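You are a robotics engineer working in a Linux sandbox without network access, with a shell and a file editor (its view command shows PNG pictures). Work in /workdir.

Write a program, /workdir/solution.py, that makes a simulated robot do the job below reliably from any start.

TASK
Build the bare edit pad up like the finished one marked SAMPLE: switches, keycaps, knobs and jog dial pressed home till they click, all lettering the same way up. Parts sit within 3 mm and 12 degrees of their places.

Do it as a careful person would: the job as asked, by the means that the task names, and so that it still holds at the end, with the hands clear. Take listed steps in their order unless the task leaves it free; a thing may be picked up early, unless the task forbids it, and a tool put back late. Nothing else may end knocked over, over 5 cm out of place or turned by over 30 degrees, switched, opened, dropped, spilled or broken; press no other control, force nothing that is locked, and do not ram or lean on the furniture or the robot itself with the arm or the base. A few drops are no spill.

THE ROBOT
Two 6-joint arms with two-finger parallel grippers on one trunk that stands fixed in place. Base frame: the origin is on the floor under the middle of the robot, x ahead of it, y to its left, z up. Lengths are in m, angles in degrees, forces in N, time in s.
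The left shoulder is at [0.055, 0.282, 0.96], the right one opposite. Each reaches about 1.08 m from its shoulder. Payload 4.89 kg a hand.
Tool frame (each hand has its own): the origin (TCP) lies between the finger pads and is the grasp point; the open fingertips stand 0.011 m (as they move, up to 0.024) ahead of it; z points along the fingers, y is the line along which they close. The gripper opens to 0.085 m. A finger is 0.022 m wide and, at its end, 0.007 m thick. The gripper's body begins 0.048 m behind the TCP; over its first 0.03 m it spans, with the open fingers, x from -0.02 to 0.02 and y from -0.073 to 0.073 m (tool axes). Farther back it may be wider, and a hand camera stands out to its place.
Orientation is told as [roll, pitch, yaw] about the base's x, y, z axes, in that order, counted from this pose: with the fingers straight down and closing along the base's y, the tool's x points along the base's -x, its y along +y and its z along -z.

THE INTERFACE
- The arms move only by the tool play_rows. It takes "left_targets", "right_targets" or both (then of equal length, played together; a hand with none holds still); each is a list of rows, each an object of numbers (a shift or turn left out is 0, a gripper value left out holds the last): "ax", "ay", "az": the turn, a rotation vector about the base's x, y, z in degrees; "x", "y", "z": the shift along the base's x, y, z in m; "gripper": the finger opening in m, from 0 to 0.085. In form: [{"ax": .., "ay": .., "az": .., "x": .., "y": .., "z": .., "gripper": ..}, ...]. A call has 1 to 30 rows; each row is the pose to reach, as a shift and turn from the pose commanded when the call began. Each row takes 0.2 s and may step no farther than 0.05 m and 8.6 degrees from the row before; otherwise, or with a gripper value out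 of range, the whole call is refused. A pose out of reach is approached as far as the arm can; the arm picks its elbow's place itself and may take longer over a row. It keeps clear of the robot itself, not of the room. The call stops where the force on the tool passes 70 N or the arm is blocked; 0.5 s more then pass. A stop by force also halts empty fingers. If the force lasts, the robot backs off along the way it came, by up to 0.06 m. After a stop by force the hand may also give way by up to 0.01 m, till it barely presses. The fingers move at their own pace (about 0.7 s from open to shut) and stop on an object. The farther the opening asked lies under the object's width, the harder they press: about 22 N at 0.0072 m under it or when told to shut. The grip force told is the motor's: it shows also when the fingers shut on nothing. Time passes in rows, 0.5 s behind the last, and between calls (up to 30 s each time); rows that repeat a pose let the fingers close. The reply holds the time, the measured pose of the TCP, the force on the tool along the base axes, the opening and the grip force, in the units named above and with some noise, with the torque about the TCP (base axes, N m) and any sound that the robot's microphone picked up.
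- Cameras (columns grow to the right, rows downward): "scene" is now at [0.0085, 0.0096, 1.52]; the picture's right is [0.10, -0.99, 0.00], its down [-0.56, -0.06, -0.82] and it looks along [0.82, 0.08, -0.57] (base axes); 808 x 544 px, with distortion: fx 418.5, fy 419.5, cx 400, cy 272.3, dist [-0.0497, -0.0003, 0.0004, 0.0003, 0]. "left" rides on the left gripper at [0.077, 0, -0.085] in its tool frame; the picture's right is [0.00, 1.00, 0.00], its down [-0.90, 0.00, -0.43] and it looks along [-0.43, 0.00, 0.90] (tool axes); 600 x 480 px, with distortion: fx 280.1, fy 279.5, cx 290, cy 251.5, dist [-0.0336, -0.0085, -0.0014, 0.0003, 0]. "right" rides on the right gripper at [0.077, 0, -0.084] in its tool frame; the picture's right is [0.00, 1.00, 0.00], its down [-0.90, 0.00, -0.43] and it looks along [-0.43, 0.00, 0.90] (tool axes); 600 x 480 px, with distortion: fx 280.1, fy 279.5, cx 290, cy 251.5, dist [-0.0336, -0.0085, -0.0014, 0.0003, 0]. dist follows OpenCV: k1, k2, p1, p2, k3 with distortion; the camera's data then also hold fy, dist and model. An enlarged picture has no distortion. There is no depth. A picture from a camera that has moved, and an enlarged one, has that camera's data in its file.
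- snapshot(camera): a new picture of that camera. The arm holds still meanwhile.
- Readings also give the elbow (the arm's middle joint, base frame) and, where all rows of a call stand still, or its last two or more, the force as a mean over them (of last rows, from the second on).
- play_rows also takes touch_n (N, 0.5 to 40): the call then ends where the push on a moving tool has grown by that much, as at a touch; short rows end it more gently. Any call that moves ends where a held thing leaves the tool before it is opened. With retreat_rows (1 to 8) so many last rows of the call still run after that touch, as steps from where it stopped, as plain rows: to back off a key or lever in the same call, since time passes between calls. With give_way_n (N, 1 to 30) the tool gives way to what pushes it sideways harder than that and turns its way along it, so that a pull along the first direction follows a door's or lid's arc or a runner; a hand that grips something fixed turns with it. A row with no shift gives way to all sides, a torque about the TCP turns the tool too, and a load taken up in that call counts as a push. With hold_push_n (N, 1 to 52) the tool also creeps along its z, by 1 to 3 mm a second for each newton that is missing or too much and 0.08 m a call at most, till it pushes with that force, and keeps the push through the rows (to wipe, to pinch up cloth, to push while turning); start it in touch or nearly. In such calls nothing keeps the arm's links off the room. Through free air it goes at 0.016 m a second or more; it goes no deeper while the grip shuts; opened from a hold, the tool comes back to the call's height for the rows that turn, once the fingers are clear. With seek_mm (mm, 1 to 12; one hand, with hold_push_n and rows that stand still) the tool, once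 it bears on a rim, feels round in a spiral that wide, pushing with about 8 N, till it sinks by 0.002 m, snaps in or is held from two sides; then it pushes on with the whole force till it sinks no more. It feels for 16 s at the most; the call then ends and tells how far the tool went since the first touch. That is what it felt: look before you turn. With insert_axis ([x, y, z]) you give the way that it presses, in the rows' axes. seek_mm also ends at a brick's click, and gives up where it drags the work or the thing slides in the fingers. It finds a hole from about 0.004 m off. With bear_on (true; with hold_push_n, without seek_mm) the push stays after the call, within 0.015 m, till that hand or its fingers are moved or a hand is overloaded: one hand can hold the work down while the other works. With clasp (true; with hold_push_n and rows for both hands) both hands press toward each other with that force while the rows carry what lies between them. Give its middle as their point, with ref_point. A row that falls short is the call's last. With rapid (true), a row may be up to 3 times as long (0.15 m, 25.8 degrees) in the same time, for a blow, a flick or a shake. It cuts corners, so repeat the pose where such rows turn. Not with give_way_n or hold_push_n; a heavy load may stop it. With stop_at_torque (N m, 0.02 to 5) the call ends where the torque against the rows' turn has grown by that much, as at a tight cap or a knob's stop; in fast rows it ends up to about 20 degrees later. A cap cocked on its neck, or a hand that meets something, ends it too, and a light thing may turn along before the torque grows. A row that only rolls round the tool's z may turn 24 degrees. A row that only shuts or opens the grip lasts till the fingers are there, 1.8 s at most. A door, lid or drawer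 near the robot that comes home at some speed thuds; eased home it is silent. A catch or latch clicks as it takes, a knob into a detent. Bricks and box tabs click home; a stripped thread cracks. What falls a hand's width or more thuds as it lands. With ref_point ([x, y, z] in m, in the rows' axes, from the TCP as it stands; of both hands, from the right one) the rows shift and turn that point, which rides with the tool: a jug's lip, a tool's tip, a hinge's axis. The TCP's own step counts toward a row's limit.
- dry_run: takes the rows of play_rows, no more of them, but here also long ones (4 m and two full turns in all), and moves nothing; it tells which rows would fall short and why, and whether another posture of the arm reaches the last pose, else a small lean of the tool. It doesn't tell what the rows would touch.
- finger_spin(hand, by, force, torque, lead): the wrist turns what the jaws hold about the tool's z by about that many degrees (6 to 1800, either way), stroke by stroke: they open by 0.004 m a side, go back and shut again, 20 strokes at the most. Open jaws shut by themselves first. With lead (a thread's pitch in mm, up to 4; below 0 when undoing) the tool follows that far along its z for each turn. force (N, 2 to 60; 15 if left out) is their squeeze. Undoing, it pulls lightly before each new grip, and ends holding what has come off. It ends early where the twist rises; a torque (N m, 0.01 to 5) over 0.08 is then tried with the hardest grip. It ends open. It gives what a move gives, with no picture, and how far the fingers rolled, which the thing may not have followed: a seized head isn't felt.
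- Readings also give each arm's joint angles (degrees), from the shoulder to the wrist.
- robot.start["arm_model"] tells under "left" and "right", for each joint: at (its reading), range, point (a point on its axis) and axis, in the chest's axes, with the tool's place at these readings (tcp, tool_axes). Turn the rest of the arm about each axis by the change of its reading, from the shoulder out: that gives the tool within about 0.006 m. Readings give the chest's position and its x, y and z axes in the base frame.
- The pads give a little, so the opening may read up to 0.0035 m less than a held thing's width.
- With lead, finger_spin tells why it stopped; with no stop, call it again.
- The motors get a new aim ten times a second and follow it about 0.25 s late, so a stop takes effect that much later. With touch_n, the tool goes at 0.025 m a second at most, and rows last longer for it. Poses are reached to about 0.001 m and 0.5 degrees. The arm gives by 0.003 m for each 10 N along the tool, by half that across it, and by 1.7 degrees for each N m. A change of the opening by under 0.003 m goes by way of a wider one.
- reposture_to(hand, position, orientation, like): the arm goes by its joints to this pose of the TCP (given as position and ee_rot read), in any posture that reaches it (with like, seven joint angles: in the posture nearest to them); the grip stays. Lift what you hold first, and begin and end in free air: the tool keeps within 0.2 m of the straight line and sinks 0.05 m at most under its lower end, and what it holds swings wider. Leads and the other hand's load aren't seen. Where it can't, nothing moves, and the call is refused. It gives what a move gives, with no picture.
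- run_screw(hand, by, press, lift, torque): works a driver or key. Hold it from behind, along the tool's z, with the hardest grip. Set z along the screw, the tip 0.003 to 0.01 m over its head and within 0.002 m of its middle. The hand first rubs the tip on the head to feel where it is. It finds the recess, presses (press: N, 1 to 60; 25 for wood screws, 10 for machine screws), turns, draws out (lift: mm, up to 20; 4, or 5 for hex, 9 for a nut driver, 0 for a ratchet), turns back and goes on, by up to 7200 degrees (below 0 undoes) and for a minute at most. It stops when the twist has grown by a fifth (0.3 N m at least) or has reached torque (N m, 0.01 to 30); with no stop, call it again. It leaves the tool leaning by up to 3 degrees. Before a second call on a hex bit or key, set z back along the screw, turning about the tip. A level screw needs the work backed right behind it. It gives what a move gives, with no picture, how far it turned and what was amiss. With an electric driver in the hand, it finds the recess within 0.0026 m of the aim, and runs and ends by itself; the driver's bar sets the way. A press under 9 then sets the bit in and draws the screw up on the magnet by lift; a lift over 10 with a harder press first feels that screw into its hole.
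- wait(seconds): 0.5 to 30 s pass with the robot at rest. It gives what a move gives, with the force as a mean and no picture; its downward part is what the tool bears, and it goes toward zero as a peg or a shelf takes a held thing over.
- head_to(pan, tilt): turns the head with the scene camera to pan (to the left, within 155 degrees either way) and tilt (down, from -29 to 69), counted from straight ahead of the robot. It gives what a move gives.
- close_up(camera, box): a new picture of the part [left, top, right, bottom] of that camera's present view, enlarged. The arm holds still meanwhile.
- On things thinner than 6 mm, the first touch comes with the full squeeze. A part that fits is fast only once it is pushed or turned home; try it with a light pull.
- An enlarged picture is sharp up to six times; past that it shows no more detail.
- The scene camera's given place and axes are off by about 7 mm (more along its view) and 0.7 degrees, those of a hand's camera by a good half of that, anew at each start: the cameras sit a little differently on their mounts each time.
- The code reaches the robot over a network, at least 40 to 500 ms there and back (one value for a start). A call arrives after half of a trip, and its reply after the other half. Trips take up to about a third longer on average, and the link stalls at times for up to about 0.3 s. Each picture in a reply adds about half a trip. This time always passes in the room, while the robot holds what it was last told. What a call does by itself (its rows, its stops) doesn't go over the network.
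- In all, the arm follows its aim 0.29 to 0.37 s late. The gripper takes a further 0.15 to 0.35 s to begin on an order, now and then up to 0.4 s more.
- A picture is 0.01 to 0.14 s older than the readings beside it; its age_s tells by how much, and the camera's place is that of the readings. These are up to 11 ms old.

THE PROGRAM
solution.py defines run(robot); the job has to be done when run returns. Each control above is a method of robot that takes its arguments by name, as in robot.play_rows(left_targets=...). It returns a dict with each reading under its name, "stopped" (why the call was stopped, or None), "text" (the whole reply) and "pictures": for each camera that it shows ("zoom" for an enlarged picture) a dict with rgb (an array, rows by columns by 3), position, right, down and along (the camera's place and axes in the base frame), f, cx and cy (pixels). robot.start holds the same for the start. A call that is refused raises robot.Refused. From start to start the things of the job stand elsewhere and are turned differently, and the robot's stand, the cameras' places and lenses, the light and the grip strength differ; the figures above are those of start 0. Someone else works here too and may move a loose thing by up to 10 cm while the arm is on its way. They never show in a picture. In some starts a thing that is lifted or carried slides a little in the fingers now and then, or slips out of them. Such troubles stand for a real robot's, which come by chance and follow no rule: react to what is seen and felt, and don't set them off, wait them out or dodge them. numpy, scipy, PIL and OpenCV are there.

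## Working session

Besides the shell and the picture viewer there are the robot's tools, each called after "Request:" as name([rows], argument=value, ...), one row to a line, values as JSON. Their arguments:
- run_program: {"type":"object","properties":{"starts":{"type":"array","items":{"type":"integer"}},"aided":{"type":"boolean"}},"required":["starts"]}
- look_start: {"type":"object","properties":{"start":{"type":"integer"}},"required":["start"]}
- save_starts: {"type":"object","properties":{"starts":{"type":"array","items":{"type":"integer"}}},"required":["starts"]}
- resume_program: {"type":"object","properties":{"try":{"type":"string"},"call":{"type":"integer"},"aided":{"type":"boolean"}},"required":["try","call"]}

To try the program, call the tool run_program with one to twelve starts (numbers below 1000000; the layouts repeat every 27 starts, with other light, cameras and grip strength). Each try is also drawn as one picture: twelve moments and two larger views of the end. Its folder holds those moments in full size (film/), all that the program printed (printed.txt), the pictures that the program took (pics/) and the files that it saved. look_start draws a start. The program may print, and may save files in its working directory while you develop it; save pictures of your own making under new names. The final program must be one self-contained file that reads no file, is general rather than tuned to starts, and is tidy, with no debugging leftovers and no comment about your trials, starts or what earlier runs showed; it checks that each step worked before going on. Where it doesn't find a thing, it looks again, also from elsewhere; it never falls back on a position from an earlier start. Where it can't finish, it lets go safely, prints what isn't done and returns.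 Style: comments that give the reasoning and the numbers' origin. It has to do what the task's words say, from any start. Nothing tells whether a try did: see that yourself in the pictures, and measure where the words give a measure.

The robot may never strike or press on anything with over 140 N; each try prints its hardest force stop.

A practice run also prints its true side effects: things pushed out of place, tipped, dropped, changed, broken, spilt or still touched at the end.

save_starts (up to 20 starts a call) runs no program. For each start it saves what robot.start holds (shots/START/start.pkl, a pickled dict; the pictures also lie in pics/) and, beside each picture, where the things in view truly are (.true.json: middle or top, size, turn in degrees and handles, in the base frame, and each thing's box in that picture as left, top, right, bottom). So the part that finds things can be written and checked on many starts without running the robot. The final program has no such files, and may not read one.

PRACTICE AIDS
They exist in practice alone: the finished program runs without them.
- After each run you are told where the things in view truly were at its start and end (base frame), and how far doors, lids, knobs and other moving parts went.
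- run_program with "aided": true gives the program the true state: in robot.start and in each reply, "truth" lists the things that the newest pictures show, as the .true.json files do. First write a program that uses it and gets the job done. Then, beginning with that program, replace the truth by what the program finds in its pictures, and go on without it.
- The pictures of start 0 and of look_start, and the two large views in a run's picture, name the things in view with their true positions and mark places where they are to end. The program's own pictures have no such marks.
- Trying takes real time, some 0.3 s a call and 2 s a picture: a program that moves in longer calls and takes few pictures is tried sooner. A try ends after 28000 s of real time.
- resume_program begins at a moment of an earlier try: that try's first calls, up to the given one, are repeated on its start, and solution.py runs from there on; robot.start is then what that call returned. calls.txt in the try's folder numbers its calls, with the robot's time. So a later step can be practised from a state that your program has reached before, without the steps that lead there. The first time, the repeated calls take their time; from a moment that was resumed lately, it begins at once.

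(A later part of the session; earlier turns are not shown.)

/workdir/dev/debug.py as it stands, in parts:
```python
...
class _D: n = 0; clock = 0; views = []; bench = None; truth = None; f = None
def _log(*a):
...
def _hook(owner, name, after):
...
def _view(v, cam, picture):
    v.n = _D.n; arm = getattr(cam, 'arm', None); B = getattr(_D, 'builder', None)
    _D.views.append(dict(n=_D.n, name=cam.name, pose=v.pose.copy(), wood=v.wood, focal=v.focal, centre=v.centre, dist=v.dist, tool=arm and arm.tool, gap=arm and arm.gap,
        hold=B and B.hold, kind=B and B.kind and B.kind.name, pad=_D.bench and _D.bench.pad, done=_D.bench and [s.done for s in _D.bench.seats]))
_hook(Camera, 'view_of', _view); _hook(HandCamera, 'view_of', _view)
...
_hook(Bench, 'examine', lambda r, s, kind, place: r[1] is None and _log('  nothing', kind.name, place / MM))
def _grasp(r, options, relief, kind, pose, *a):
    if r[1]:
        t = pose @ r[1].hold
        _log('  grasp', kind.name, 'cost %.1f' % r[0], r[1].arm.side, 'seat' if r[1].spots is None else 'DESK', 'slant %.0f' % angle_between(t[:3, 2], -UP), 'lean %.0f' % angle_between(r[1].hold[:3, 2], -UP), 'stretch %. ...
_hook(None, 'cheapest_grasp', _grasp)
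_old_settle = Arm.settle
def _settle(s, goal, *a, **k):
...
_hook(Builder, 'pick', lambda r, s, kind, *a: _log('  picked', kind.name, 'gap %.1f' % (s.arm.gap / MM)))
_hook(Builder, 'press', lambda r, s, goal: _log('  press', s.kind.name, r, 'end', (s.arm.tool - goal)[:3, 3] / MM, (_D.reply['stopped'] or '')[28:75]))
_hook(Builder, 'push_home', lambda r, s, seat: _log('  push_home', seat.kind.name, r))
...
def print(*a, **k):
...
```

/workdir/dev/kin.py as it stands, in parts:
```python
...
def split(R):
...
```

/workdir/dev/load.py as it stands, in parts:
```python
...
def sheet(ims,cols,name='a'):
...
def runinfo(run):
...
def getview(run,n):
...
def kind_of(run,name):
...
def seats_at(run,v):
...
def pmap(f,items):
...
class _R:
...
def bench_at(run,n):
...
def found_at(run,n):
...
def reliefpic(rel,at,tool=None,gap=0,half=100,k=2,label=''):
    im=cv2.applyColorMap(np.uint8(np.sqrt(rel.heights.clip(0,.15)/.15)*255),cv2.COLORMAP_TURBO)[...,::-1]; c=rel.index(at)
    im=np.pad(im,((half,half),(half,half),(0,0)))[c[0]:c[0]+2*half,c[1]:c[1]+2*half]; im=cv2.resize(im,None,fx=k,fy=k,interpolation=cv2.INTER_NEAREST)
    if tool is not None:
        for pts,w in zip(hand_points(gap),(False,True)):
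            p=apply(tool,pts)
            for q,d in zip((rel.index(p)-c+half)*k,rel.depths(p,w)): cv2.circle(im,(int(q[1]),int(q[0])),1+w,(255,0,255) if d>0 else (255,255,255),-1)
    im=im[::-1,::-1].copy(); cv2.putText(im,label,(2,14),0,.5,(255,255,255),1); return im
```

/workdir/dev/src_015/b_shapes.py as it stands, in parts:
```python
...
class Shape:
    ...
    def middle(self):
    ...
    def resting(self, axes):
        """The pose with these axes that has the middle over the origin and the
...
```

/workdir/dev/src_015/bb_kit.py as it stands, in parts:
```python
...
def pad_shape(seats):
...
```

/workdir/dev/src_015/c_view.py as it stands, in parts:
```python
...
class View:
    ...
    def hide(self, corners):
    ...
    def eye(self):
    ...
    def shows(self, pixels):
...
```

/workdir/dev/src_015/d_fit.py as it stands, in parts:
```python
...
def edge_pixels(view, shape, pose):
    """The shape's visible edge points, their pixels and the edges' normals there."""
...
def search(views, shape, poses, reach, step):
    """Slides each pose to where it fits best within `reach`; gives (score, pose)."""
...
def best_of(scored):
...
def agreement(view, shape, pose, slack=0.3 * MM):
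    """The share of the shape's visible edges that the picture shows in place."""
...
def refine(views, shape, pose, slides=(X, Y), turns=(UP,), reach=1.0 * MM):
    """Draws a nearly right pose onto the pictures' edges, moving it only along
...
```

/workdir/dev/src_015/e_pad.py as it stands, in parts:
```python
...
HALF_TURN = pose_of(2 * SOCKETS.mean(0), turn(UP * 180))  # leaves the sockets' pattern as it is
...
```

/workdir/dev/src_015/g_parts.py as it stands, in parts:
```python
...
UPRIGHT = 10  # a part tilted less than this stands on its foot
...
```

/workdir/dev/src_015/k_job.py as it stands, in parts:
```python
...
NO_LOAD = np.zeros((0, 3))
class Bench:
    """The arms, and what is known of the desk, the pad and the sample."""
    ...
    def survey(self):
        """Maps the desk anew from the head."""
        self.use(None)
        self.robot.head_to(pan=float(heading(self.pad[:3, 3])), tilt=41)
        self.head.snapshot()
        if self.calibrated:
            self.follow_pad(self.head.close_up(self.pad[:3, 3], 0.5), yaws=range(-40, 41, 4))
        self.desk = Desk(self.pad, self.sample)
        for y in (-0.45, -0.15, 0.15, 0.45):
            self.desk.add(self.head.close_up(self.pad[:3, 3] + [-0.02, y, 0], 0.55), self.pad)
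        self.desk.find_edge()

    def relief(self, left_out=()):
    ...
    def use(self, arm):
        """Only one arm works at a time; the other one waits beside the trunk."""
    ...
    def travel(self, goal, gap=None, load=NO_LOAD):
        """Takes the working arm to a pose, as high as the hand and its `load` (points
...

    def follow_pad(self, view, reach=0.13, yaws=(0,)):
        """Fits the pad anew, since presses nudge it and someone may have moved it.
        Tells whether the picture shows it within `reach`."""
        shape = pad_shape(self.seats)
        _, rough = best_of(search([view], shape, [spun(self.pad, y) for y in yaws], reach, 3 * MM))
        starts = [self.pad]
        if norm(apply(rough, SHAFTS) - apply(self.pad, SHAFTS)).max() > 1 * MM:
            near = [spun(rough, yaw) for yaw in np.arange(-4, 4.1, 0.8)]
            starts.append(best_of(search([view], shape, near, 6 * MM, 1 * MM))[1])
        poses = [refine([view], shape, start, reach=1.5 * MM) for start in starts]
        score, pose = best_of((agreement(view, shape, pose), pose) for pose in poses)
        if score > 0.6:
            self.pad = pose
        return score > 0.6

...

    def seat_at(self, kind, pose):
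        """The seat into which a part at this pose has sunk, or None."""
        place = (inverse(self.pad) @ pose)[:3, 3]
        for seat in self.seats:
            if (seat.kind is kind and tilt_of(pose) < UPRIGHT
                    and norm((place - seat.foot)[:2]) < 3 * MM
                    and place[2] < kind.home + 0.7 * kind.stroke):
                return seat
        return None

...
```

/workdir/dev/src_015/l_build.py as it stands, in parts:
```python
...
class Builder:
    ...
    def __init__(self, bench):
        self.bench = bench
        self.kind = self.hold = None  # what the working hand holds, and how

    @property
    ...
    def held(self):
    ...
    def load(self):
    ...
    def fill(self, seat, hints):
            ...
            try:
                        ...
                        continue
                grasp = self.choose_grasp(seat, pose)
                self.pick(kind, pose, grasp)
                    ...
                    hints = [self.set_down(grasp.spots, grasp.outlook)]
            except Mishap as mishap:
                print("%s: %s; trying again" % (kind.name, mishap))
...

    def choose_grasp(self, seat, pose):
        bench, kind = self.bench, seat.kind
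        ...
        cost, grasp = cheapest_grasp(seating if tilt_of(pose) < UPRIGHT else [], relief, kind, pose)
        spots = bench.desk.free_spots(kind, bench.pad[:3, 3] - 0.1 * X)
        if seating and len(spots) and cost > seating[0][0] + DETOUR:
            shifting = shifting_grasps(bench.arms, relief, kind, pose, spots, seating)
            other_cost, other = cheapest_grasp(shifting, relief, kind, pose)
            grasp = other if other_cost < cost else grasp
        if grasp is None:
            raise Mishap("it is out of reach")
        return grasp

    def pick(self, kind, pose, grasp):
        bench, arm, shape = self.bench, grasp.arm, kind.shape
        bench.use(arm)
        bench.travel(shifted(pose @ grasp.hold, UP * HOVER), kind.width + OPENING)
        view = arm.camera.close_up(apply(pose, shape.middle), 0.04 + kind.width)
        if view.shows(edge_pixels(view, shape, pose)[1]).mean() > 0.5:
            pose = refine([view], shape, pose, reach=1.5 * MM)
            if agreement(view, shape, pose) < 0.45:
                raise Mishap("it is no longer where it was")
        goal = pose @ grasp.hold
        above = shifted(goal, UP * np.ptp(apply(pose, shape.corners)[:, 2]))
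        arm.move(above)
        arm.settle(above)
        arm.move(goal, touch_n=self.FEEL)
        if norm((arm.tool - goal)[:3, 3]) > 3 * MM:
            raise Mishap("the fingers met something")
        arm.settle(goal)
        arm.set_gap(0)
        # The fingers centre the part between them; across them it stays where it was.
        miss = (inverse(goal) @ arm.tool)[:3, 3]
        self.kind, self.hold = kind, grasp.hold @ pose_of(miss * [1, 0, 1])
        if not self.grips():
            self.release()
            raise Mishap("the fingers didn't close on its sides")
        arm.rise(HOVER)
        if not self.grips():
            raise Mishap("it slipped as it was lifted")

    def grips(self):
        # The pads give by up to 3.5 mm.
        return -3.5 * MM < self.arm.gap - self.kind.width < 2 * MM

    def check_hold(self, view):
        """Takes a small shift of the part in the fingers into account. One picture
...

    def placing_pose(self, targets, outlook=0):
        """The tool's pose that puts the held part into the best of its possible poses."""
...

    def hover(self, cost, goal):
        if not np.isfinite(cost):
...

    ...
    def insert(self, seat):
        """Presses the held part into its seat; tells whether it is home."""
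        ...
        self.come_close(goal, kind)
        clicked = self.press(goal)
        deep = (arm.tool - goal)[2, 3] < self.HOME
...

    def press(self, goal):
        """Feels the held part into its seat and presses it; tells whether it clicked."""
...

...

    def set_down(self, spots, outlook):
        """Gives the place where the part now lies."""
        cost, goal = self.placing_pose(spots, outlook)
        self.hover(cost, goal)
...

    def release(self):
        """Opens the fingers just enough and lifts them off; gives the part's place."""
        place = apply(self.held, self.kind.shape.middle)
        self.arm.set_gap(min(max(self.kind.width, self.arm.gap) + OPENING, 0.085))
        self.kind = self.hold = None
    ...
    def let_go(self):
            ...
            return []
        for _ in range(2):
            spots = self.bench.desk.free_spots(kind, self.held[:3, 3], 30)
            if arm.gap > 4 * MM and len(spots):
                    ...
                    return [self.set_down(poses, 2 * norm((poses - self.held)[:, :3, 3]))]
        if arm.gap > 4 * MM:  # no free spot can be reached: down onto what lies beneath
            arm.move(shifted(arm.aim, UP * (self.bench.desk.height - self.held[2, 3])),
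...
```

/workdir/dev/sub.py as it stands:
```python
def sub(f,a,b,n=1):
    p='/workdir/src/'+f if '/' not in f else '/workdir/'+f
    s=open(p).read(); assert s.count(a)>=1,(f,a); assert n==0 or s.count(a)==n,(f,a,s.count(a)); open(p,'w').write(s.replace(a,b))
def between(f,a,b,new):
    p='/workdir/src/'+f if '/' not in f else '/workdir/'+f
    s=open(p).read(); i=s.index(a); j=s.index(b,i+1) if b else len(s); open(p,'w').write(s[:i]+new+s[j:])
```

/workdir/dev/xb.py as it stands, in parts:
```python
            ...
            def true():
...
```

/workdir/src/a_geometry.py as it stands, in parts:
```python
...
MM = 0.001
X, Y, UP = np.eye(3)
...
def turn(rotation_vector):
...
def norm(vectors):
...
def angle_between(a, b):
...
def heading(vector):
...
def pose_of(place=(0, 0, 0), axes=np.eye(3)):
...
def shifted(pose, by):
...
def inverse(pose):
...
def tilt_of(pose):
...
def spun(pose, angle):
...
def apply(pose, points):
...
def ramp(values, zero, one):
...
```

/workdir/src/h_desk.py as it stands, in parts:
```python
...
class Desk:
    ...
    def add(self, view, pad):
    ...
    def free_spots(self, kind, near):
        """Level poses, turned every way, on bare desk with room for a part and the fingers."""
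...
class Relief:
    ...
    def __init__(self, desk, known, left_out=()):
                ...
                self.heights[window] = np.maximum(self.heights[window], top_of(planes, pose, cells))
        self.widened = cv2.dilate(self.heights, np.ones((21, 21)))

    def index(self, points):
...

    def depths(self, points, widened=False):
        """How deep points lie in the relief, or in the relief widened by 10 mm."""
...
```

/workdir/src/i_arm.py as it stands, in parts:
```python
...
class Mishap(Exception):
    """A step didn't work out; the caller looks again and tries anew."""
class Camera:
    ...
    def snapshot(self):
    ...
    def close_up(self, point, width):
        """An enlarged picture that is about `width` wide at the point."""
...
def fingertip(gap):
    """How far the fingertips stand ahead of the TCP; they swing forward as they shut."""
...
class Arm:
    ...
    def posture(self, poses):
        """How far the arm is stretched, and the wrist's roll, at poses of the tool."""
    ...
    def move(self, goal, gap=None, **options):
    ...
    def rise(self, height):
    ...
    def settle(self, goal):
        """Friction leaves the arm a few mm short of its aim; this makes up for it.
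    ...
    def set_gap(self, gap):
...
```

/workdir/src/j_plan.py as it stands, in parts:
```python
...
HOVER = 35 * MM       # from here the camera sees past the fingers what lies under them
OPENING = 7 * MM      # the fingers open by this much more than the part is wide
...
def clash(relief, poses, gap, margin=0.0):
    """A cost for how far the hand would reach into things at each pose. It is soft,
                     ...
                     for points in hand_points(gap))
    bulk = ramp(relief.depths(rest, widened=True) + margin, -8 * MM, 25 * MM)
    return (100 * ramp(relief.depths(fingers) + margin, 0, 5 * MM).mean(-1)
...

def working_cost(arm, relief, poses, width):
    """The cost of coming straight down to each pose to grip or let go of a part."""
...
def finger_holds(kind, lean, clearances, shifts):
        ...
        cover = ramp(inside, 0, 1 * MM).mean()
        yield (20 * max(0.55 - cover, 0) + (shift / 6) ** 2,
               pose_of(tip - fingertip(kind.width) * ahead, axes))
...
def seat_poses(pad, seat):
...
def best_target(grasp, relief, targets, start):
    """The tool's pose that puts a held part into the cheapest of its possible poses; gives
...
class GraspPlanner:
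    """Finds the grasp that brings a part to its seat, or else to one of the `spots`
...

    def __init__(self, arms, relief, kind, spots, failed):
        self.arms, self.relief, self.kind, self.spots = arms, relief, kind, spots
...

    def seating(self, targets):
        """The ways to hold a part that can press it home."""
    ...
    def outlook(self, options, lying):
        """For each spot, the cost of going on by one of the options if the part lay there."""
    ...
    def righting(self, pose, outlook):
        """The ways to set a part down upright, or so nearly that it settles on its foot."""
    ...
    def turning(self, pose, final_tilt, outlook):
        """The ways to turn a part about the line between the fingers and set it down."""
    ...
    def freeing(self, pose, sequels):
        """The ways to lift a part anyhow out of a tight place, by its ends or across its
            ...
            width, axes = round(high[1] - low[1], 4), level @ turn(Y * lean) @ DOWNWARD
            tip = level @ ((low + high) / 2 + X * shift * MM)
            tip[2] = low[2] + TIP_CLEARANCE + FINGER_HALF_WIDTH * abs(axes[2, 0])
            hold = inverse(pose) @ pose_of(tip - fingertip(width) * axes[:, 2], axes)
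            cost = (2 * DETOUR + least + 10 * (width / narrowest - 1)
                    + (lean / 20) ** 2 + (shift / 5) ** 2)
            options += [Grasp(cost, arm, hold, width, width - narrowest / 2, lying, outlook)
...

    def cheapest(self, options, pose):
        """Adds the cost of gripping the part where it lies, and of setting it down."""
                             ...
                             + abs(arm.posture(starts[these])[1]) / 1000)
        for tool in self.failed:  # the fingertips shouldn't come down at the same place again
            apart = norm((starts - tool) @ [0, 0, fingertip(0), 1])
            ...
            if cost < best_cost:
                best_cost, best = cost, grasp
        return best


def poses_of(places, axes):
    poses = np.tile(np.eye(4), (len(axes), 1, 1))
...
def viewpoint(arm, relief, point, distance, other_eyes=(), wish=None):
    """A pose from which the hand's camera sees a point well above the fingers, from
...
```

```bash
cd /workdir && export OMP_NUM_THREADS=1 && python - <<'E'
exec(open('dev/sub.py').read())
f='l_build.py'
sub(f,'''        self.kind = self.hold = None  # what the working hand holds, and how
''','''        self.kind = self.grasp = None  # what the working hand holds, and how
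        self.failed_picks = []         # the tool's poses
''')
between(f,'                grasp = self.choose_grasp','            except Mishap as mishap','''                spots = bench.desk.free_spots(kind, bench.pad[:3, 3] - 0.1 * X)
                planner = GraspPlanner(bench.arms, bench.relief([(kind.shape, pose)]), kind, spots)
                grasp = planner.choose(pose, seat_poses(bench.pad, seat), self.failed_picks)
                self.pick(kind, pose, grasp)
                if grasp.lying is None:
                    hints = [apply(bench.pad, seat.place)]  # a stray part may block the seat
                    seat.done = self.insert(seat)
                else:
                    hints = [self.set_down(spots @ grasp.lying)]
''')
between(f,'    def choose_grasp','    def check_hold','''    def pick(self, kind, pose, grasp):
        bench, arm, shape = self.bench, grasp.arm, kind.shape
        bench.use(arm)
        self.failed_picks.append(pose @ grasp.hold)  # until it has worked
        bench.travel(shifted(pose @ grasp.hold, UP * HOVER), grasp.width + OPENING)
        view = arm.camera.close_up(apply(pose, shape.middle), 0.04 + kind.width)
        if view.shows(edge_pixels(view, shape, pose)[1]).mean() > 0.5:
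            pose = refine([view], shape, pose, reach=1.5 * MM)
            if agreement(view, shape, pose) < 0.45:
                raise Mishap("it is no longer where it was")
        goal = pose @ grasp.hold
        above = shifted(goal, UP * min(np.ptp(apply(pose, shape.corners)[:, 2]), HOVER))
        for stage in (above, goal):
            if arm.move(stage, touch_n=self.FEEL)["stopped"] and (arm.tool - stage)[2, 3] > 2 * MM:
                raise Mishap("the fingers met something")
            arm.settle(stage)
        arm.set_gap(0)
        # The fingers centre the part between them; across them it stays where it was.
        miss = (inverse(goal) @ arm.tool)[:3, 3]
        self.kind, self.grasp = kind, replace(grasp, hold=grasp.hold @ pose_of(miss * [1, 0, 1]))
        if not self.grips():
            self.release()
            raise Mishap("the fingers didn't close on its sides")
        arm.rise(HOVER)
        if not self.grips():
            raise Mishap("it slipped as it was lifted")
        self.failed_picks.pop()

    def grips(self):
        return -self.grasp.give < self.arm.gap - self.grasp.width < 2 * MM

''')
between(f,'    def placing_pose','    def hover(','''    def placing_pose(self, targets):
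        return best_target(self.grasp, self.bench.relief(), targets, self.arm.aim)

''')
sub(f,'''    def set_down(self, spots, outlook):
        """Gives the place where the part now lies."""
        cost, goal = self.placing_pose(spots, outlook)''','''    def set_down(self, targets):
        """Gives the place where the part now lies."""
        cost, goal = self.placing_pose(targets)''')
between(f,'        for _ in range(2):\n            spots','        if arm.gap > 4 * MM:  # no free','''        self.grasp.outlook = 0.0
        spots = self.bench.desk.free_spots(kind, self.held[:3, 3])
        for _ in range(2):
            if arm.gap > 4 * MM and len(spots):
                with suppress(Mishap):
                    return [self.set_down(spots @ kind.shape.resting(self.held[:3, :3]))]
''')
sub(f,'self.kind = self.hold = None','self.kind = self.grasp = None')
sub(f,'max(self.kind.width, self.arm.gap)','max(self.grasp.width, self.arm.gap)')
sub(f,'self.hold','self.grasp.hold',0)
sub(f,'self.press(goal)','self.press()'); sub(f,'def press(self, goal)','def press(self)')
f='j_plan.py'
between(f,'    def __init__(self, arms, relief, kind, spots, failed)','    def seating(','''    def __init__(self, arms, relief, kind, spots):
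        self.arms, self.relief, self.kind, self.spots = arms, relief, kind, spots

    def choose(self, pose, targets, failed):
        """`targets` are the part's poses in its seat; `failed` are poses of the tool at
        which picking a part has gone wrong."""
        seating = self.seating(targets)
        options = seating if tilt_of(pose) < UPRIGHT else []
        if seating and len(self.spots):
            upright = self.outlook(seating, np.eye(4))
            options = options + self.righting(pose, upright)
            if tilt_of(pose) > 120:  # turning it over may take two grasps
                side = self.kind.shape.resting(turn(Y * 90))
                options += self.turning(pose, 100, self.outlook(self.righting(side, upright), side))
            options += self.freeing(pose, options)
        return self.cheapest(options, pose, failed)

''')
sub(f,'def cheapest(self, options, pose):','def cheapest(self, options, pose, failed):')
sub(f,'in self.failed:','in failed:')
sub(f,'''                best_cost, best = cost, grasp
        return best
''','''                best_cost, best = cost, grasp
        if best is None:
            raise Mishap("it is out of reach")
        return best
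''')
d='dev/debug.py'
sub(d,'hold=B and B.hold','hold=B and B.grasp and B.grasp.hold')
between(d,'def _grasp(','_old_settle','''def _grasp(g, s, pose, *a):
    t = pose @ g.hold
    _log('  grasp', s.kind.name, 'cost %.1f' % g.cost, g.arm.side, 'seat' if g.lying is None else 'DESK tilt %.0f' % tilt_of(g.lying), 'FREE' * int(g.give > 4 * MM), 'w %.1f' % (g.width / MM), 'slant %.0f' % angle_between(t[:3, 2], -UP), 'lean %.0f' % angle_between(g.hold[:3, 2], -UP), 'tip', apply(g.hold, UP * fingertip(g.width)) / MM, 'stretch %.3f roll %.0f' % g.arm.posture(t), 'clash %.1f' % clash(s.relief, t, g.width + OPENING), 'cpu %.1f' % _D.dt)
_hook(GraspPlanner, 'choose', _grasp)
''')
sub(d,"lambda r, s, goal: _log('  press', s.kind.name, r, 'end', (s.arm.tool - goal)","lambda r, s: _log('  press', s.kind.name, r, 'end', (s.arm.tool - shifted(_D.goal, -UP * (s.kind.stroke + 3 * MM)))")
sub(d,'s.hold','s.grasp.hold',0)
E
cat > dev/tg.py <<'E'
exec(open('dev/load.py').read())
def f(a):
    run,n=a.split(':'); n=int(n); b=bench_at(run,n); k,pose=found_at(run,n); seat=[s for s in b.seats if not s.done and s.kind.name==k.name][0]
    t0=time.process_time(); rel=b.relief([(k.shape,pose)]); spots=b.desk.free_spots(k,b.pad[:3,3]-.1*X)
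    g=GraspPlanner(b.arms,rel,k,spots).choose(pose,seat_poses(b.pad,seat),[]); t=pose@g.hold; w=g.width
    lab='%s %s slant %.0f clash %.1f'%(a[4:],'seat' if g.lying is None else 'DESK',angle_between(t[:3,2],-UP),clash(rel,t,w+OPENING))
    e='' 
    if g.lying is not None: c,T=best_target(g,rel,spots@g.lying,t); P=T@inverse(g.hold); e=('%.1f'%c,P[:3,3]/MM,'tilt %.0f head %.0f slant %.0f'%(tilt_of(P),heading(P[:3,2]),angle_between(T[:3,2],-UP)))
    print(lab,g.arm.side,'cost %.1f w %.1f give %.1f'%(g.cost,w/MM,g.give/MM),apply(g.hold,UP*fingertip(w))/MM,*e,'cpu %.1f'%(time.process_time()-t0))
    return [reliefpic(rel,pose[:3,3],t,w+OPENING,label=lab),cv2.resize(getview(run,n-1).rgb,(500,400))]
sheet([np.hstack(r) for r in pmap(f,sys.argv[1:])],2)
E
python dev/tg.py 015_start2:336 015_start3:332 015_start3:354 015_start10:289 015_start10:432 015_start10:583 015_start19:61 015_start19:509 015_start4:415 015_start4:638 015_start3:477 014_start25:722 014_start25:784
```

```text
start2:336 DESK slant 0 clash 0.0 left cost 13.3 w 14.8 give 7.4 [6.3 4.  7.4] 0.1 [718.49  91.72 788.03] tilt 90 head -167 slant 0 cpu 0.4
start10:289 seat slant 3 clash 0.8 left cost 0.3 w 15.6 give 3.5 [-2.04  0.    6.98] cpu 0.4
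start10:432 DESK slant 10 clash 10.0 right cost 7.6 w 17.8 give 3.5 [-1.91  0.    3.41] 0.7 [810.87  47.94 779.72] tilt 0 head -0 slant 10 cpu 0.4
start19:61 DESK slant 25 clash 7.4 right cost 3.8 w 15.6 give 3.5 [0.69 0.   6.15] 0.5 [801.83  65.79 780.01] tilt 0 head -161 slant 25 cpu 0.4
start19:509 DESK slant 30 clash 12.3 right cost 13.0 w 17.8 give 3.5 [-2.14  0.    7.  ] 0.5 [ 873.83 -126.21  780.01] tilt 0 head 0 slant 30 cpu 0.4
start25:722 seat slant 0 clash 0.0 left cost 0.0 w 18.9 give 3.5 [0.  0.  1.5] cpu 0.6
start3:332 DESK slant 20 clash 0.0 left cost 10.2 w 15.6 give 3.5 [1.46 0.   8.5 ] 0.2 [806.58 546.87 789.33] tilt 100 head 60 slant 21 cpu 0.4
start3:354 DESK slant 0 clash 0.0 left cost 12.7 w 14.8 give 7.4 [6.3 0.  7.4] 0.3 [930.11 416.58 787.73] tilt 90 head -89 slant 0 cpu 0.3
start10:583 DESK slant 35 clash 2.0 left cost 17.0 w 17.8 give 3.5 [ 0.   10.9   7.81] 0.4 [810.87  71.94 779.72] tilt 0 head 165 slant 35 cpu 0.4
start4:415 DESK slant 0 clash 7.0 right cost 3.0 w 17.8 give 3.5 [-0.   0.   1.5] 0.7 [786.57 -75.95 779.82] tilt 0 head 0 slant 0 cpu 0.4
start4:638 DESK slant 25 clash 2.4 left cost 12.3 w 17.8 give 3.5 [0.   0.6  6.15] 0.4 [762.57 -99.95 779.82] tilt 0 head 107 slant 25 cpu 0.4
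start3:477 DESK slant 0 clash 0.1 right cost 8.2 w 17.8 give 3.5 [-8.   0.   1.5] 0.3 [810.22 -46.82 779.93] tilt 0 head 0 slant 0 cpu 0.3
start25:784 seat slant 0 clash 0.0 left cost 0.0 w 43.9 give 3.5 [0.  0.  1.5] cpu 0.6
```

```bash
cd /workdir && export OMP_NUM_THREADS=1 && python - <<'E'
exec(open('dev/sub.py').read())
f='j_plan.py'
sub(f,'yield (20 * max(0.55 - cover, 0) + (shift / 6) ** 2,','yield (np.interp(cover, [0, 0.12, 0.55], [40, 8.5, 0]) + (shift / 6) ** 2,')
sub(f,'''            tip = level @ ((low + high) / 2 + X * shift * MM)
''','''            # Leaning fingers hold with their lower corner, so that goes toward the middle.
            tip = level @ ((low + high) / 2 + X * (shift - 0.15 * lean) * MM)
''')
between(f,'    bulk = ramp(','def working_cost','''    bulk = ramp(relief.depths(rest, widening=10) + margin, -8 * MM, 25 * MM)
    hits, near_misses = (ramp(relief.depths(fingers, widening) + margin, 0, 5 * MM).mean(-1)
                         for widening in (0, 2))
    return 80 * hits + 30 * near_misses + 6 * bulk.max(-1) + 40 * bulk.mean(-1)


''')
f='h_desk.py'
sub(f,'''        self.widened = cv2.dilate(self.heights, np.ones((21, 21)))
''','''        self.widened = {by: cv2.dilate(self.heights, np.ones((2 * by + 1,) * 2)) for by in (0, 2, 10)}
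''')
between(f,'    def depths(',None,'''    def depths(self, points, widening=0):
        """How deep points lie in the relief, widened by so many mm."""
        index = self.index(points)
        return self.origin[2] + self.widened[widening][index[..., 0], index[..., 1]] - points[..., 2]


''')
sub('k_job.py','widened=True','widening=10')
E
python dev/tg.py 015_start2:336 015_start3:332 015_start3:354 015_start10:289 015_start10:432 015_start10:583 015_start19:61 015_start19:509 015_start4:415 015_start4:638 015_start3:477 014_start25:491 014_start25:566 014_start25:299 015_start10:812
cat > dev/tpad3.py <<'E'
exec(open('dev/load.py').read())
def f(a):
    run,n=a; v=getview(run,n); b=Bench(_R()); b.pad=v.i['pad']; b.seats=seats_at(run,v); r=np.random.default_rng(n); sh=pad_shape(b.seats)
    if v.i['kind']: v.hide(apply(v.i['tool']@inverse(v.i['hold']),kind_of(run,v.i['kind']).shape.corners))
    b.follow_pad(v); true=b.pad; s=agreement(v,sh,true)
    wrong=[agreement(v,sh,refine([v],sh,p,reach=1.5*MM)) for p in (true@pose_of(X*.023),true@pose_of(-X*.023),true@pose_of(Y*.04),true@pose_of(-Y*.04),true@HALF_TURN)]
    b.pad=shifted(true,turn(UP*r.uniform(0,360))@X*r.uniform(.01,.1)); ok=b.follow_pad(v)
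    return s,*wrong,ok,norm((b.pad-true)[:3,3])/MM
C=[(p.split('/')[1],int(m[1])) for p in sorted(glob.glob('runs/015*/log.txt')) for m in re.finditer(r'pad (\d+) \w+ ([\d.]+)',open(p).read())]
C=[c for c in C if np.any(runinfo(c[0])['by'][c[1]]['dist'])]
A=np.array(pmap(f,C),float); print(len(A)); print(np.percentile(A[:,:6],[0,10,50,90,100],axis=0))
for c,a in zip(C,A):
    if not a[6] or a[7]>1: print(c,a)
E
python dev/tpad3.py
```

```text
start2:336 DESK slant 0 clash 0.0 left cost 13.3 w 14.8 give 7.4 [6.3 4.  7.4] 0.1 [718.49  91.72 788.03] tilt 90 head -167 slant 0 cpu 0.5
start10:289 seat slant 0 clash 1.3 left cost 0.4 w 15.6 give 3.5 [-4.   0.   6.4] cpu 0.4
start10:432 DESK slant 10 clash 10.0 right cost 7.5 w 17.8 give 3.5 [-1.91  0.    3.41] 0.7 [810.87  47.94 779.72] tilt 0 head -0 slant 10 cpu 0.4
start19:61 DESK slant 25 clash 7.4 right cost 3.8 w 15.6 give 3.5 [0.69 0.   6.15] 0.5 [801.83  65.79 780.01] tilt 0 head -161 slant 25 cpu 0.4
start4:415 DESK slant 0 clash 7.0 right cost 3.0 w 17.8 give 3.5 [-0.   0.   1.5] 0.7 [786.57 -75.95 779.82] tilt 0 head 0 slant 0 cpu 0.5
start4:638 DESK slant 25 clash 3.3 left cost 12.2 w 17.8 give 3.5 [0.   0.6  6.15] 0.4 [762.57 -99.95 779.82] tilt 0 head 107 slant 25 cpu 0.5
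start3:477 DESK slant 0 clash 1.2 right cost 8.1 w 17.8 give 3.5 [-8.   0.   1.5] 0.3 [810.22 -46.82 779.93] tilt 0 head 0 slant 0 cpu 0.4
start25:299 seat slant 0 clash 0.0 left cost 0.0 w 15.6 give 3.5 [0.  0.  6.4] cpu 0.5
start10:812 seat slant 0 clash 1.8 left cost 0.1 w 17.8 give 3.5 [ 2.  -0.   1.5] cpu 0.4
start3:332 DESK slant 20 clash 0.0 left cost 10.2 w 15.6 give 3.5 [1.46 0.   8.5 ] 0.2 [806.58 546.87 789.33] tilt 100 head 60 slant 21 cpu 0.5
start3:354 DESK slant 0 clash 0.0 left cost 12.7 w 14.8 give 7.4 [6.3 0.  7.4] 0.3 [930.11 416.58 787.73] tilt 90 head -89 slant 0 cpu 0.4
start10:583 DESK slant 40 clash 0.5 left cost 19.5 w 21.6 give 15.9 [-1.55 -5.8   8.57] 0.4 [810.87  95.94 779.72] tilt 0 head -33 slant 40 cpu 0.4
start19:509 DESK slant 30 clash 13.0 right cost 12.9 w 17.8 give 3.5 [-2.14  0.    7.  ] 0.5 [ 873.83 -126.21  780.01] tilt 0 head 0 slant 30 cpu 0.4
start25:491 seat slant 0 clash 0.0 left cost 0.0 w 17.8 give 3.5 [-0.  -0.   1.5] cpu 0.5
start25:566 seat slant 0 clash 0.0 left cost 0.0 w 17.8 give 3.5 [ 0.  -0.   1.5] cpu 0.4
147
[[0.3  0.41 0.39 0.23 0.2  0.35]
 [0.67 0.47 0.46 0.29 0.27 0.46]
 [0.76 0.55 0.54 0.38 0.35 0.55]
 [0.83 0.65 0.63 0.47 0.47 0.69]
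 [0.92 0.73 0.72 0.54 0.55 0.8 ]]
('015_start0', 215) [ 0.76  0.5   0.52  0.35  0.49  0.55  0.   14.14]
('015_start0', 708) [ 0.79  0.66  0.61  0.51  0.47  0.71  0.   99.36]
('015_start10', 159) [ 0.73  0.55  0.43  0.24  0.26  0.49  0.   61.88]
('015_start10', 226) [ 0.7   0.44  0.5   0.39  0.51  0.51  0.   73.13]
('015_start16', 107) [ 0.82  0.6   0.51  0.29  0.29  0.61  1.   23.75]
('015_start16', 229) [0.3  0.64 0.46 0.38 0.48 0.46 1.   1.8 ]
('015_start16', 229) [0.3  0.64 0.46 0.38 0.48 0.46 1.   1.8 ]
('015_start16', 479) [ 0.75  0.52  0.52  0.38  0.39  0.57  0.   61.82]
('015_start19', 741) [ 0.92  0.48  0.43  0.4   0.23  0.64  0.   51.92]
('015_start2', 709) [ 0.8   0.54  0.56  0.33  0.28  0.62  0.   64.08]
('015_start3', 104) [ 0.86  0.59  0.52  0.34  0.31  0.62  1.   23.82]
('015_start3', 223) [ 0.78  0.49  0.53  0.31  0.4   0.53  0.   46.88]multiprocessing.pool.RemoteTraceback: 
"""
Traceback (most recent call last):
  File "/workdir/dev/tg.py", line 10, in f
    return [reliefpic(rel,pose[:3,3],t,w+OPENING,label=lab),cv2.resize(getview(run,n-1).rgb,(500,400))]
            ~~~~~~~~~^^^^^^^^^^^^^^^^^^^^^^^^^^^^^^^^^^^^^^
  File "<string>", line 95, in reliefpic
  File "/workdir/src/h_desk.py", line 121, in depths
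    return self.origin[2] + self.widened[widening][index[..., 0], index[..., 1]] - points[..., 2]
                            ~~~~~~~~~~~~^^^^^^^^^^
KeyError: True
"""

The above exception was the direct cause of the following exception:

Traceback (most recent call last):
  File "/workdir/dev/tg.py", line 11, in <module>
    sheet([np.hstack(r) for r in pmap(f,sys.argv[1:])],2)
                                 ~~~~^^^^^^^^^^^^^^^^
  File "<string>", line 62, in pmap
KeyError: True
```

```bash
cd /workdir && export OMP_NUM_THREADS=1 && python - <<'E'
exec(open('dev/sub.py').read())
f='j_plan.py'
sub(f,'+ (lean / 20) ** 2 + (shift / 5) ** 2','+ (lean / 12) ** 2 + (shift / 5) ** 2')
between(f,'    bulk = ramp(','def working_cost','''    # A near miss counts for about a third of a hit.
    tips = sum(weight * ramp(relief.depths(fingers, widening) + margin, 0, 5 * MM)
               for widening, weight in ((0, 80), (2, 30)))
    bulk = sum(weight * ramp(relief.depths(rest, widening) + margin, -8 * MM, 25 * MM)
               for widening, weight in ((2, 6), (10, 3)))
    return tips.mean(-1) + bulk.max(-1) + 6 * bulk.mean(-1)


''')
sub('dev/load.py','(False,True)','(0,10)'); sub('dev/load.py','1+w,','1+(w>0),')
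between('k_job.py','    def follow_pad','    def seat_at','''    def follow_pad(self, view, reach=0.11, swing=0, needed=0.5):
        """Fits the pad anew, since presses nudge it and someone may have moved it. Tells
        whether the picture shows it within `reach`, and turned by `swing` at the most."""
        shape = pad_shape(self.seats)
        yaws = range(-swing, swing + 1, 3)
        rough = search([view], shape, [spun(self.pad, yaw) for yaw in yaws], reach, 1.7 * MM)
        near = [spun(best_of(rough)[1], yaw) for yaw in np.arange(-3.2, 3.3, 0.8)]
        starts = self.pad, best_of(search([view], shape, near, 5 * MM, 1 * MM))[1]
        poses = [refine([view], shape, start, reach=1.5 * MM) for start in starts]
        score, pose = best_of((agreement(view, shape, pose), pose) for pose in poses)
        if score > needed:
            self.pad = pose
        return score > needed

    def seek_pad(self, load=NO_LOAD):
        """Looks for the pad from where the hand is, then from higher up and elsewhere."""
        eyes = []
        for distance in (None, 0.3, 0.3, 0.36):
            if distance:
                _, pose = viewpoint(self.arm, self.relief(), self.pad[:3, 3], distance, eyes)
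                self.travel(pose, load=load)
            view = self.arm.camera.snapshot()
            view.hide(apply(self.arm.tool, load))
            if self.follow_pad(view, needed=0.58) or self.follow_pad(view, swing=45):
                self.desk.add(view, self.pad)
                return
            eyes.append(view.eye)
        raise Mishap("the pad is out of sight")

''')
sub('k_job.py','yaws=range(-40, 41, 4)','swing=45')
sub('dev/tpad3.py',"b.pad=shifted(true,turn(UP*r.uniform(0,360))@X*r.uniform(.01,.1)); ok=b.follow_pad(v)","b.pad=shifted(spun(true,r.uniform(-1,1)*float(sys.argv[1])),turn(UP*r.uniform(0,360))@X*r.uniform(.01,.1)); t=time.process_time(); ok=b.follow_pad(v,needed=.58) or b.follow_pad(v,swing=45)")
sub('dev/tpad3.py',"[:3,3])/MM\n","[:3,3])/MM,time.process_time()-t\n")
sub('dev/tpad3.py',"A=np.array(pmap(f,C),float); print(len(A))","C=C[::int(sys.argv[2])]; A=np.array(pmap(f,C),float); print(len(A),np.percentile(A[:,8],[50,100]))")
E
python dev/tg.py 015_start2:336 015_start10:432 015_start10:583 015_start19:61 015_start19:509 015_start4:415 015_start4:638 015_start3:477; timeout 500 python dev/tpad3.py 0 1
```

```text
start10:432 DESK slant 10 clash 12.1 right cost 7.5 w 17.8 give 3.5 [-1.91  0.    3.41] 0.7 [810.87  47.94 779.72] tilt 0 head -0 slant 10 cpu 0.5
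start19:61 DESK slant 55 clash 2.3 left cost 8.0 w 15.6 give 3.5 [-0.   -2.85 10.51] 0.9 [921.83 329.79 780.01] tilt 0 head -57 slant 55 cpu 0.5
start19:509 DESK slant 30 clash 16.1 right cost 12.9 w 17.8 give 3.5 [-2.14  0.    7.  ] 0.5 [ 873.83 -126.21  780.01] tilt 0 head 0 slant 30 cpu 0.5
start4:638 DESK slant 25 clash 2.8 left cost 12.2 w 17.8 give 3.5 [0.   0.6  6.15] 0.4 [762.57 -99.95 779.82] tilt 0 head 107 slant 25 cpu 0.6
start2:336 DESK slant 0 clash 0.0 left cost 13.3 w 14.8 give 7.4 [6.3 4.  7.4] 0.1 [718.49  91.72 788.03] tilt 90 head -167 slant 0 cpu 0.6
start10:583 DESK slant 25 clash 3.8 left cost 12.6 w 17.8 give 3.5 [-0.   -0.6   6.15] 0.4 [810.87  71.94 779.72] tilt 0 head -26 slant 25 cpu 0.4
start4:415 DESK slant 5 clash 3.2 right cost 4.8 w 17.8 give 3.5 [0.02 0.   2.46] 0.7 [786.57 -75.95 779.82] tilt 0 head 0 slant 5 cpu 0.6
start3:477 DESK slant 0 clash 1.2 right cost 8.1 w 17.8 give 3.5 [-8.   0.   1.5] 0.3 [810.22 -46.82 779.93] tilt 0 head 0 slant 0 cpu 0.4
147 [0.69 9.91]
[[0.6  0.4  0.39 0.23 0.2  0.34]
 [0.68 0.47 0.47 0.29 0.27 0.47]
 [0.76 0.55 0.54 0.37 0.35 0.56]
 [0.83 0.65 0.63 0.47 0.47 0.69]
 [0.92 0.73 0.72 0.54 0.55 0.8 ]]
('015_start10', 226) [ 0.7   0.44  0.5   0.39  0.51  0.51  0.   95.57  7.33]
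('015_start19', 741) [ 0.92  0.48  0.43  0.4   0.23  0.64  0.   47.57  9.91]
('015_start3', 223) [ 0.78  0.49  0.53  0.31  0.4   0.53  1.   41.71  7.63]
('015_start4', 615) [0.61 0.48 0.46 0.33 0.24 0.42 1.   1.15 0.87]
```

```bash
cd /workdir && export OMP_NUM_THREADS=1 && timeout 570 python dev/tpad3.py 25 4
```

```text
37 [ 8.64 11.01]
[[0.63 0.44 0.44 0.26 0.2  0.38]
 [0.7  0.47 0.5  0.28 0.27 0.48]
 [0.76 0.55 0.53 0.36 0.34 0.56]
 [0.83 0.63 0.63 0.47 0.49 0.68]
 [0.86 0.67 0.72 0.54 0.55 0.8 ]]
('015_start10', 226) [ 0.7   0.44  0.5   0.39  0.51  0.51  1.   41.4   6.89]
```

```bash
cd /workdir; ls; wc -l src/*.py; cat dev/build.sh; cat dev/debug.py
```

```text
dev
pics
runs
shots
solution.py
src
start0
   90 src/a_geometry.py
  105 src/b_shapes.py
   88 src/bb_kit.py
  125 src/c_view.py
  124 src/d_fit.py
  104 src/e_pad.py
  106 src/f_sample.py
  119 src/g_parts.py
  123 src/h_desk.py
  207 src/i_arm.py
  246 src/j_plan.py
  278 src/k_job.py
  267 src/l_build.py
 1982 total
#!/bin/sh
cd /workdir; cat $(LC_ALL=C ls src/*.py) "$@" > solution.py; python -c "import solution" && wc -l solution.py

# ==== DEVELOPMENT HOOKS ====
import pickle, time, traceback
np.set_printoptions(suppress=True, precision=1, linewidth=250, legacy='1.25')
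class _D: n = 0; clock = 0; views = []; bench = None; truth = None; f = None
def _log(*a):
    if _D.f is None: _D.f = open('log.txt', 'a')
    print('%4d %5.0f' % (_D.n, _D.clock), *a, file=_D.f, flush=True)
class _Proxy:
    def __init__(s, r): s.r = r; s.start = r.start; s.Refused = r.Refused
    def __getattr__(s, name):
        def call(**kw):
            _D.n += 1
            reply = getattr(s.r, name)(**kw)
            _D.clock = reply.get('clock', _D.clock); _D.reply = reply
            heard = [l for l in reply['text'].splitlines() if 'heard' in l]
            if (reply['stopped'] and 'seek_mm' not in kw) or heard: _log('   !', name, (reply['stopped'] or '')[:70], heard)
            return reply
        return call
def _p(pose): return 'None' if pose is None else '%s yaw %.1f tilt %.1f' % (pose[:3, 3] / MM, heading(pose[:3, 0]), tilt_of(pose))
def _hook(owner, name, after):
    old = getattr(owner, name) if owner else globals()[name]
    def new(*a, **k):
        t = time.process_time(); r = old(*a, **k); _D.dt = time.process_time() - t
        after(r, *a, **k); return r
    setattr(owner, name, new) if owner else globals().__setitem__(name, new)
def _view(v, cam, picture):
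    v.n = _D.n; arm = getattr(cam, 'arm', None); B = getattr(_D, 'builder', None)
    _D.views.append(dict(n=_D.n, name=cam.name, pose=v.pose.copy(), wood=v.wood, focal=v.focal, centre=v.centre, dist=v.dist, tool=arm and arm.tool, gap=arm and arm.gap,
        hold=B and B.grasp and B.grasp.hold, kind=B and B.kind and B.kind.name, pad=_D.bench and _D.bench.pad, done=_D.bench and [s.done for s in _D.bench.seats]))
_hook(Camera, 'view_of', _view); _hook(HandCamera, 'view_of', _view)
_hook(Bench, '__init__', lambda r, s, *a: setattr(_D, 'bench', s))
_hook(Builder, '__init__', lambda r, s, *a: setattr(_D, 'builder', s))
_hook(None, 'solve_mount', lambda r, s, *a: _log('mount', len(s), r[0][:3, 3] / MM, turn_of(r[0][:3, :3]), _p(r[1]), 'miss %.2f' % (r[2] / MM)))
_hook(Bench, 'read_sample', lambda r, s: _log('sample', _p(s.sample), [x.kind.name[:3] for x in s.seats[8:16]]))
_hook(Bench, 'survey', lambda r, s: _log('survey'))
_old_identify = identify
def identify(views, wanted, kinds, place, *a):
    t = time.process_time(); r = _old_identify(views, wanted, kinds, place, *a); k = r[1]
    _log('  id', wanted.name, [v.n for v in views], place / MM, '->', k.name, 'q %.2f' % r[0], _p(r[2]), 'cpu %.1f' % (time.process_time() - t),
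         *(['%.2f' % np.mean([lettering_match(v, k, spun(r[2], a)) for v in views]) for a in range(0, 360, 90)] if k.lettering is not None else []))
    return r
_hook(Bench, 'examine', lambda r, s, kind, place: r[1] is None and _log('  nothing', kind.name, place / MM))
def _grasp(g, s, pose, *a):
    t = pose @ g.hold
    _log('  grasp', s.kind.name, 'cost %.1f' % g.cost, g.arm.side, 'seat' if g.lying is None else 'DESK tilt %.0f' % tilt_of(g.lying), 'FREE' * int(g.give > 4 * MM), 'w %.1f' % (g.width / MM), 'slant %.0f' % angle_between(t[:3, 2], -UP), 'lean %.0f' % angle_between(g.hold[:3, 2], -UP), 'tip', apply(g.hold, UP * fingertip(g.width)) / MM, 'stretch %.3f roll %.0f' % g.arm.posture(t), 'clash %.1f' % clash(s.relief, t, g.width + OPENING), 'cpu %.1f' % _D.dt)
_hook(GraspPlanner, 'choose', _grasp)
_old_settle = Arm.settle
def _settle(s, goal, *a, **k):
    e0 = (s.tool - goal)[:3, 3] / MM; n = _D.n; r = _old_settle(s, goal, *a, **k)
    _log('    settle', e0, '->', (s.tool - goal)[:3, 3] / MM, _D.n - n, 'rot', turn_of(s.tool[:3, :3] @ goal[:3, :3].T)); _D.goal = goal; return r
Arm.settle = _settle
_hook(Builder, 'pick', lambda r, s, kind, *a: _log('  picked', kind.name, 'gap %.1f' % (s.arm.gap / MM)))
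_hook(Builder, 'press', lambda r, s: _log('  press', s.kind.name, r, 'end', (s.arm.tool - shifted(_D.goal, -UP * (s.kind.stroke + 3 * MM)))[:3, 3] / MM, (_D.reply['stopped'] or '')[28:75]))
_hook(Builder, 'push_home', lambda r, s, seat: _log('  push_home', seat.kind.name, r))
_hook(None, 'judged', lambda r, v, *a: setattr(_D, 'j', (r, v[0].n)))
_hook(Builder, 'is_home', lambda r, s, seat, **k: _log('  home', seat.kind.name, r, _D.j[1], 'q %.2f' % _D.j[0][0], _p(inverse(s.bench.pad @ pose_of(seat.foot)) @ _D.j[0][2])))
_old_follow = Bench.follow_pad
def _follow(s, view, *a, **k):
    old = s.pad; t = time.process_time(); r = _old_follow(s, view, *a, **k)
    _log('    pad', view.n, r, '%.2f' % agreement(view, pad_shape(s.seats), s.pad), 'moved', (s.pad - old)[:3, 3] / MM, '%.2f' % wrap(heading(s.pad[:3, 0]) - heading(old[:3, 0])), 'cpu %.1f' % (time.process_time() - t)); return r
Bench.follow_pad = _follow
_old_hold = Builder.check_hold
def _held(s, view):
    old = s.grasp.hold
    try: _old_hold(s, view)
    finally: _log('    held', s.kind.name, view.n, *['%.2f' % agreement(view, s.kind.shape, s.arm.tool @ inverse(h)) for h in (old, s.grasp.hold)], (inverse(s.grasp.hold) - inverse(old))[:3, 3] / MM, 'gap %.1f' % (s.arm.gap / MM))
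Builder.check_hold = _held
_hook(Builder, 'set_down', lambda r, s, *a: _log('  set down', r / MM))
_hook(Builder, 'fill', lambda r, s, seat, *a: _log('SEAT', s.bench.seats.index(seat), seat.kind.name, seat.done))
_hook(Mishap, '__init__', lambda r, s, *a: _log('MISHAP', *a))
def print(*a, **k):
    if 'file' in k or 'trying again' not in str(a[0]): __import__('builtins').print(*a, **k)
_run = run
def run(robot):
    t = time.time()
    try: _run(_Proxy(robot))
    except Exception: _log(traceback.format_exc()); print(traceback.format_exc()[-600:])
    b = _D.bench
    _log('END pad', _p(b.pad), 'real %.0f cpu %.0f' % (time.time() - t, time.process_time()))
    pickle.dump(dict(views=_D.views, letters=[(s.kind.name, s.kind.lettering) for s in b.seats[8:16]], sample=b.sample, desk=b.desk and b.desk.height), open('views.pkl', 'wb'))
```

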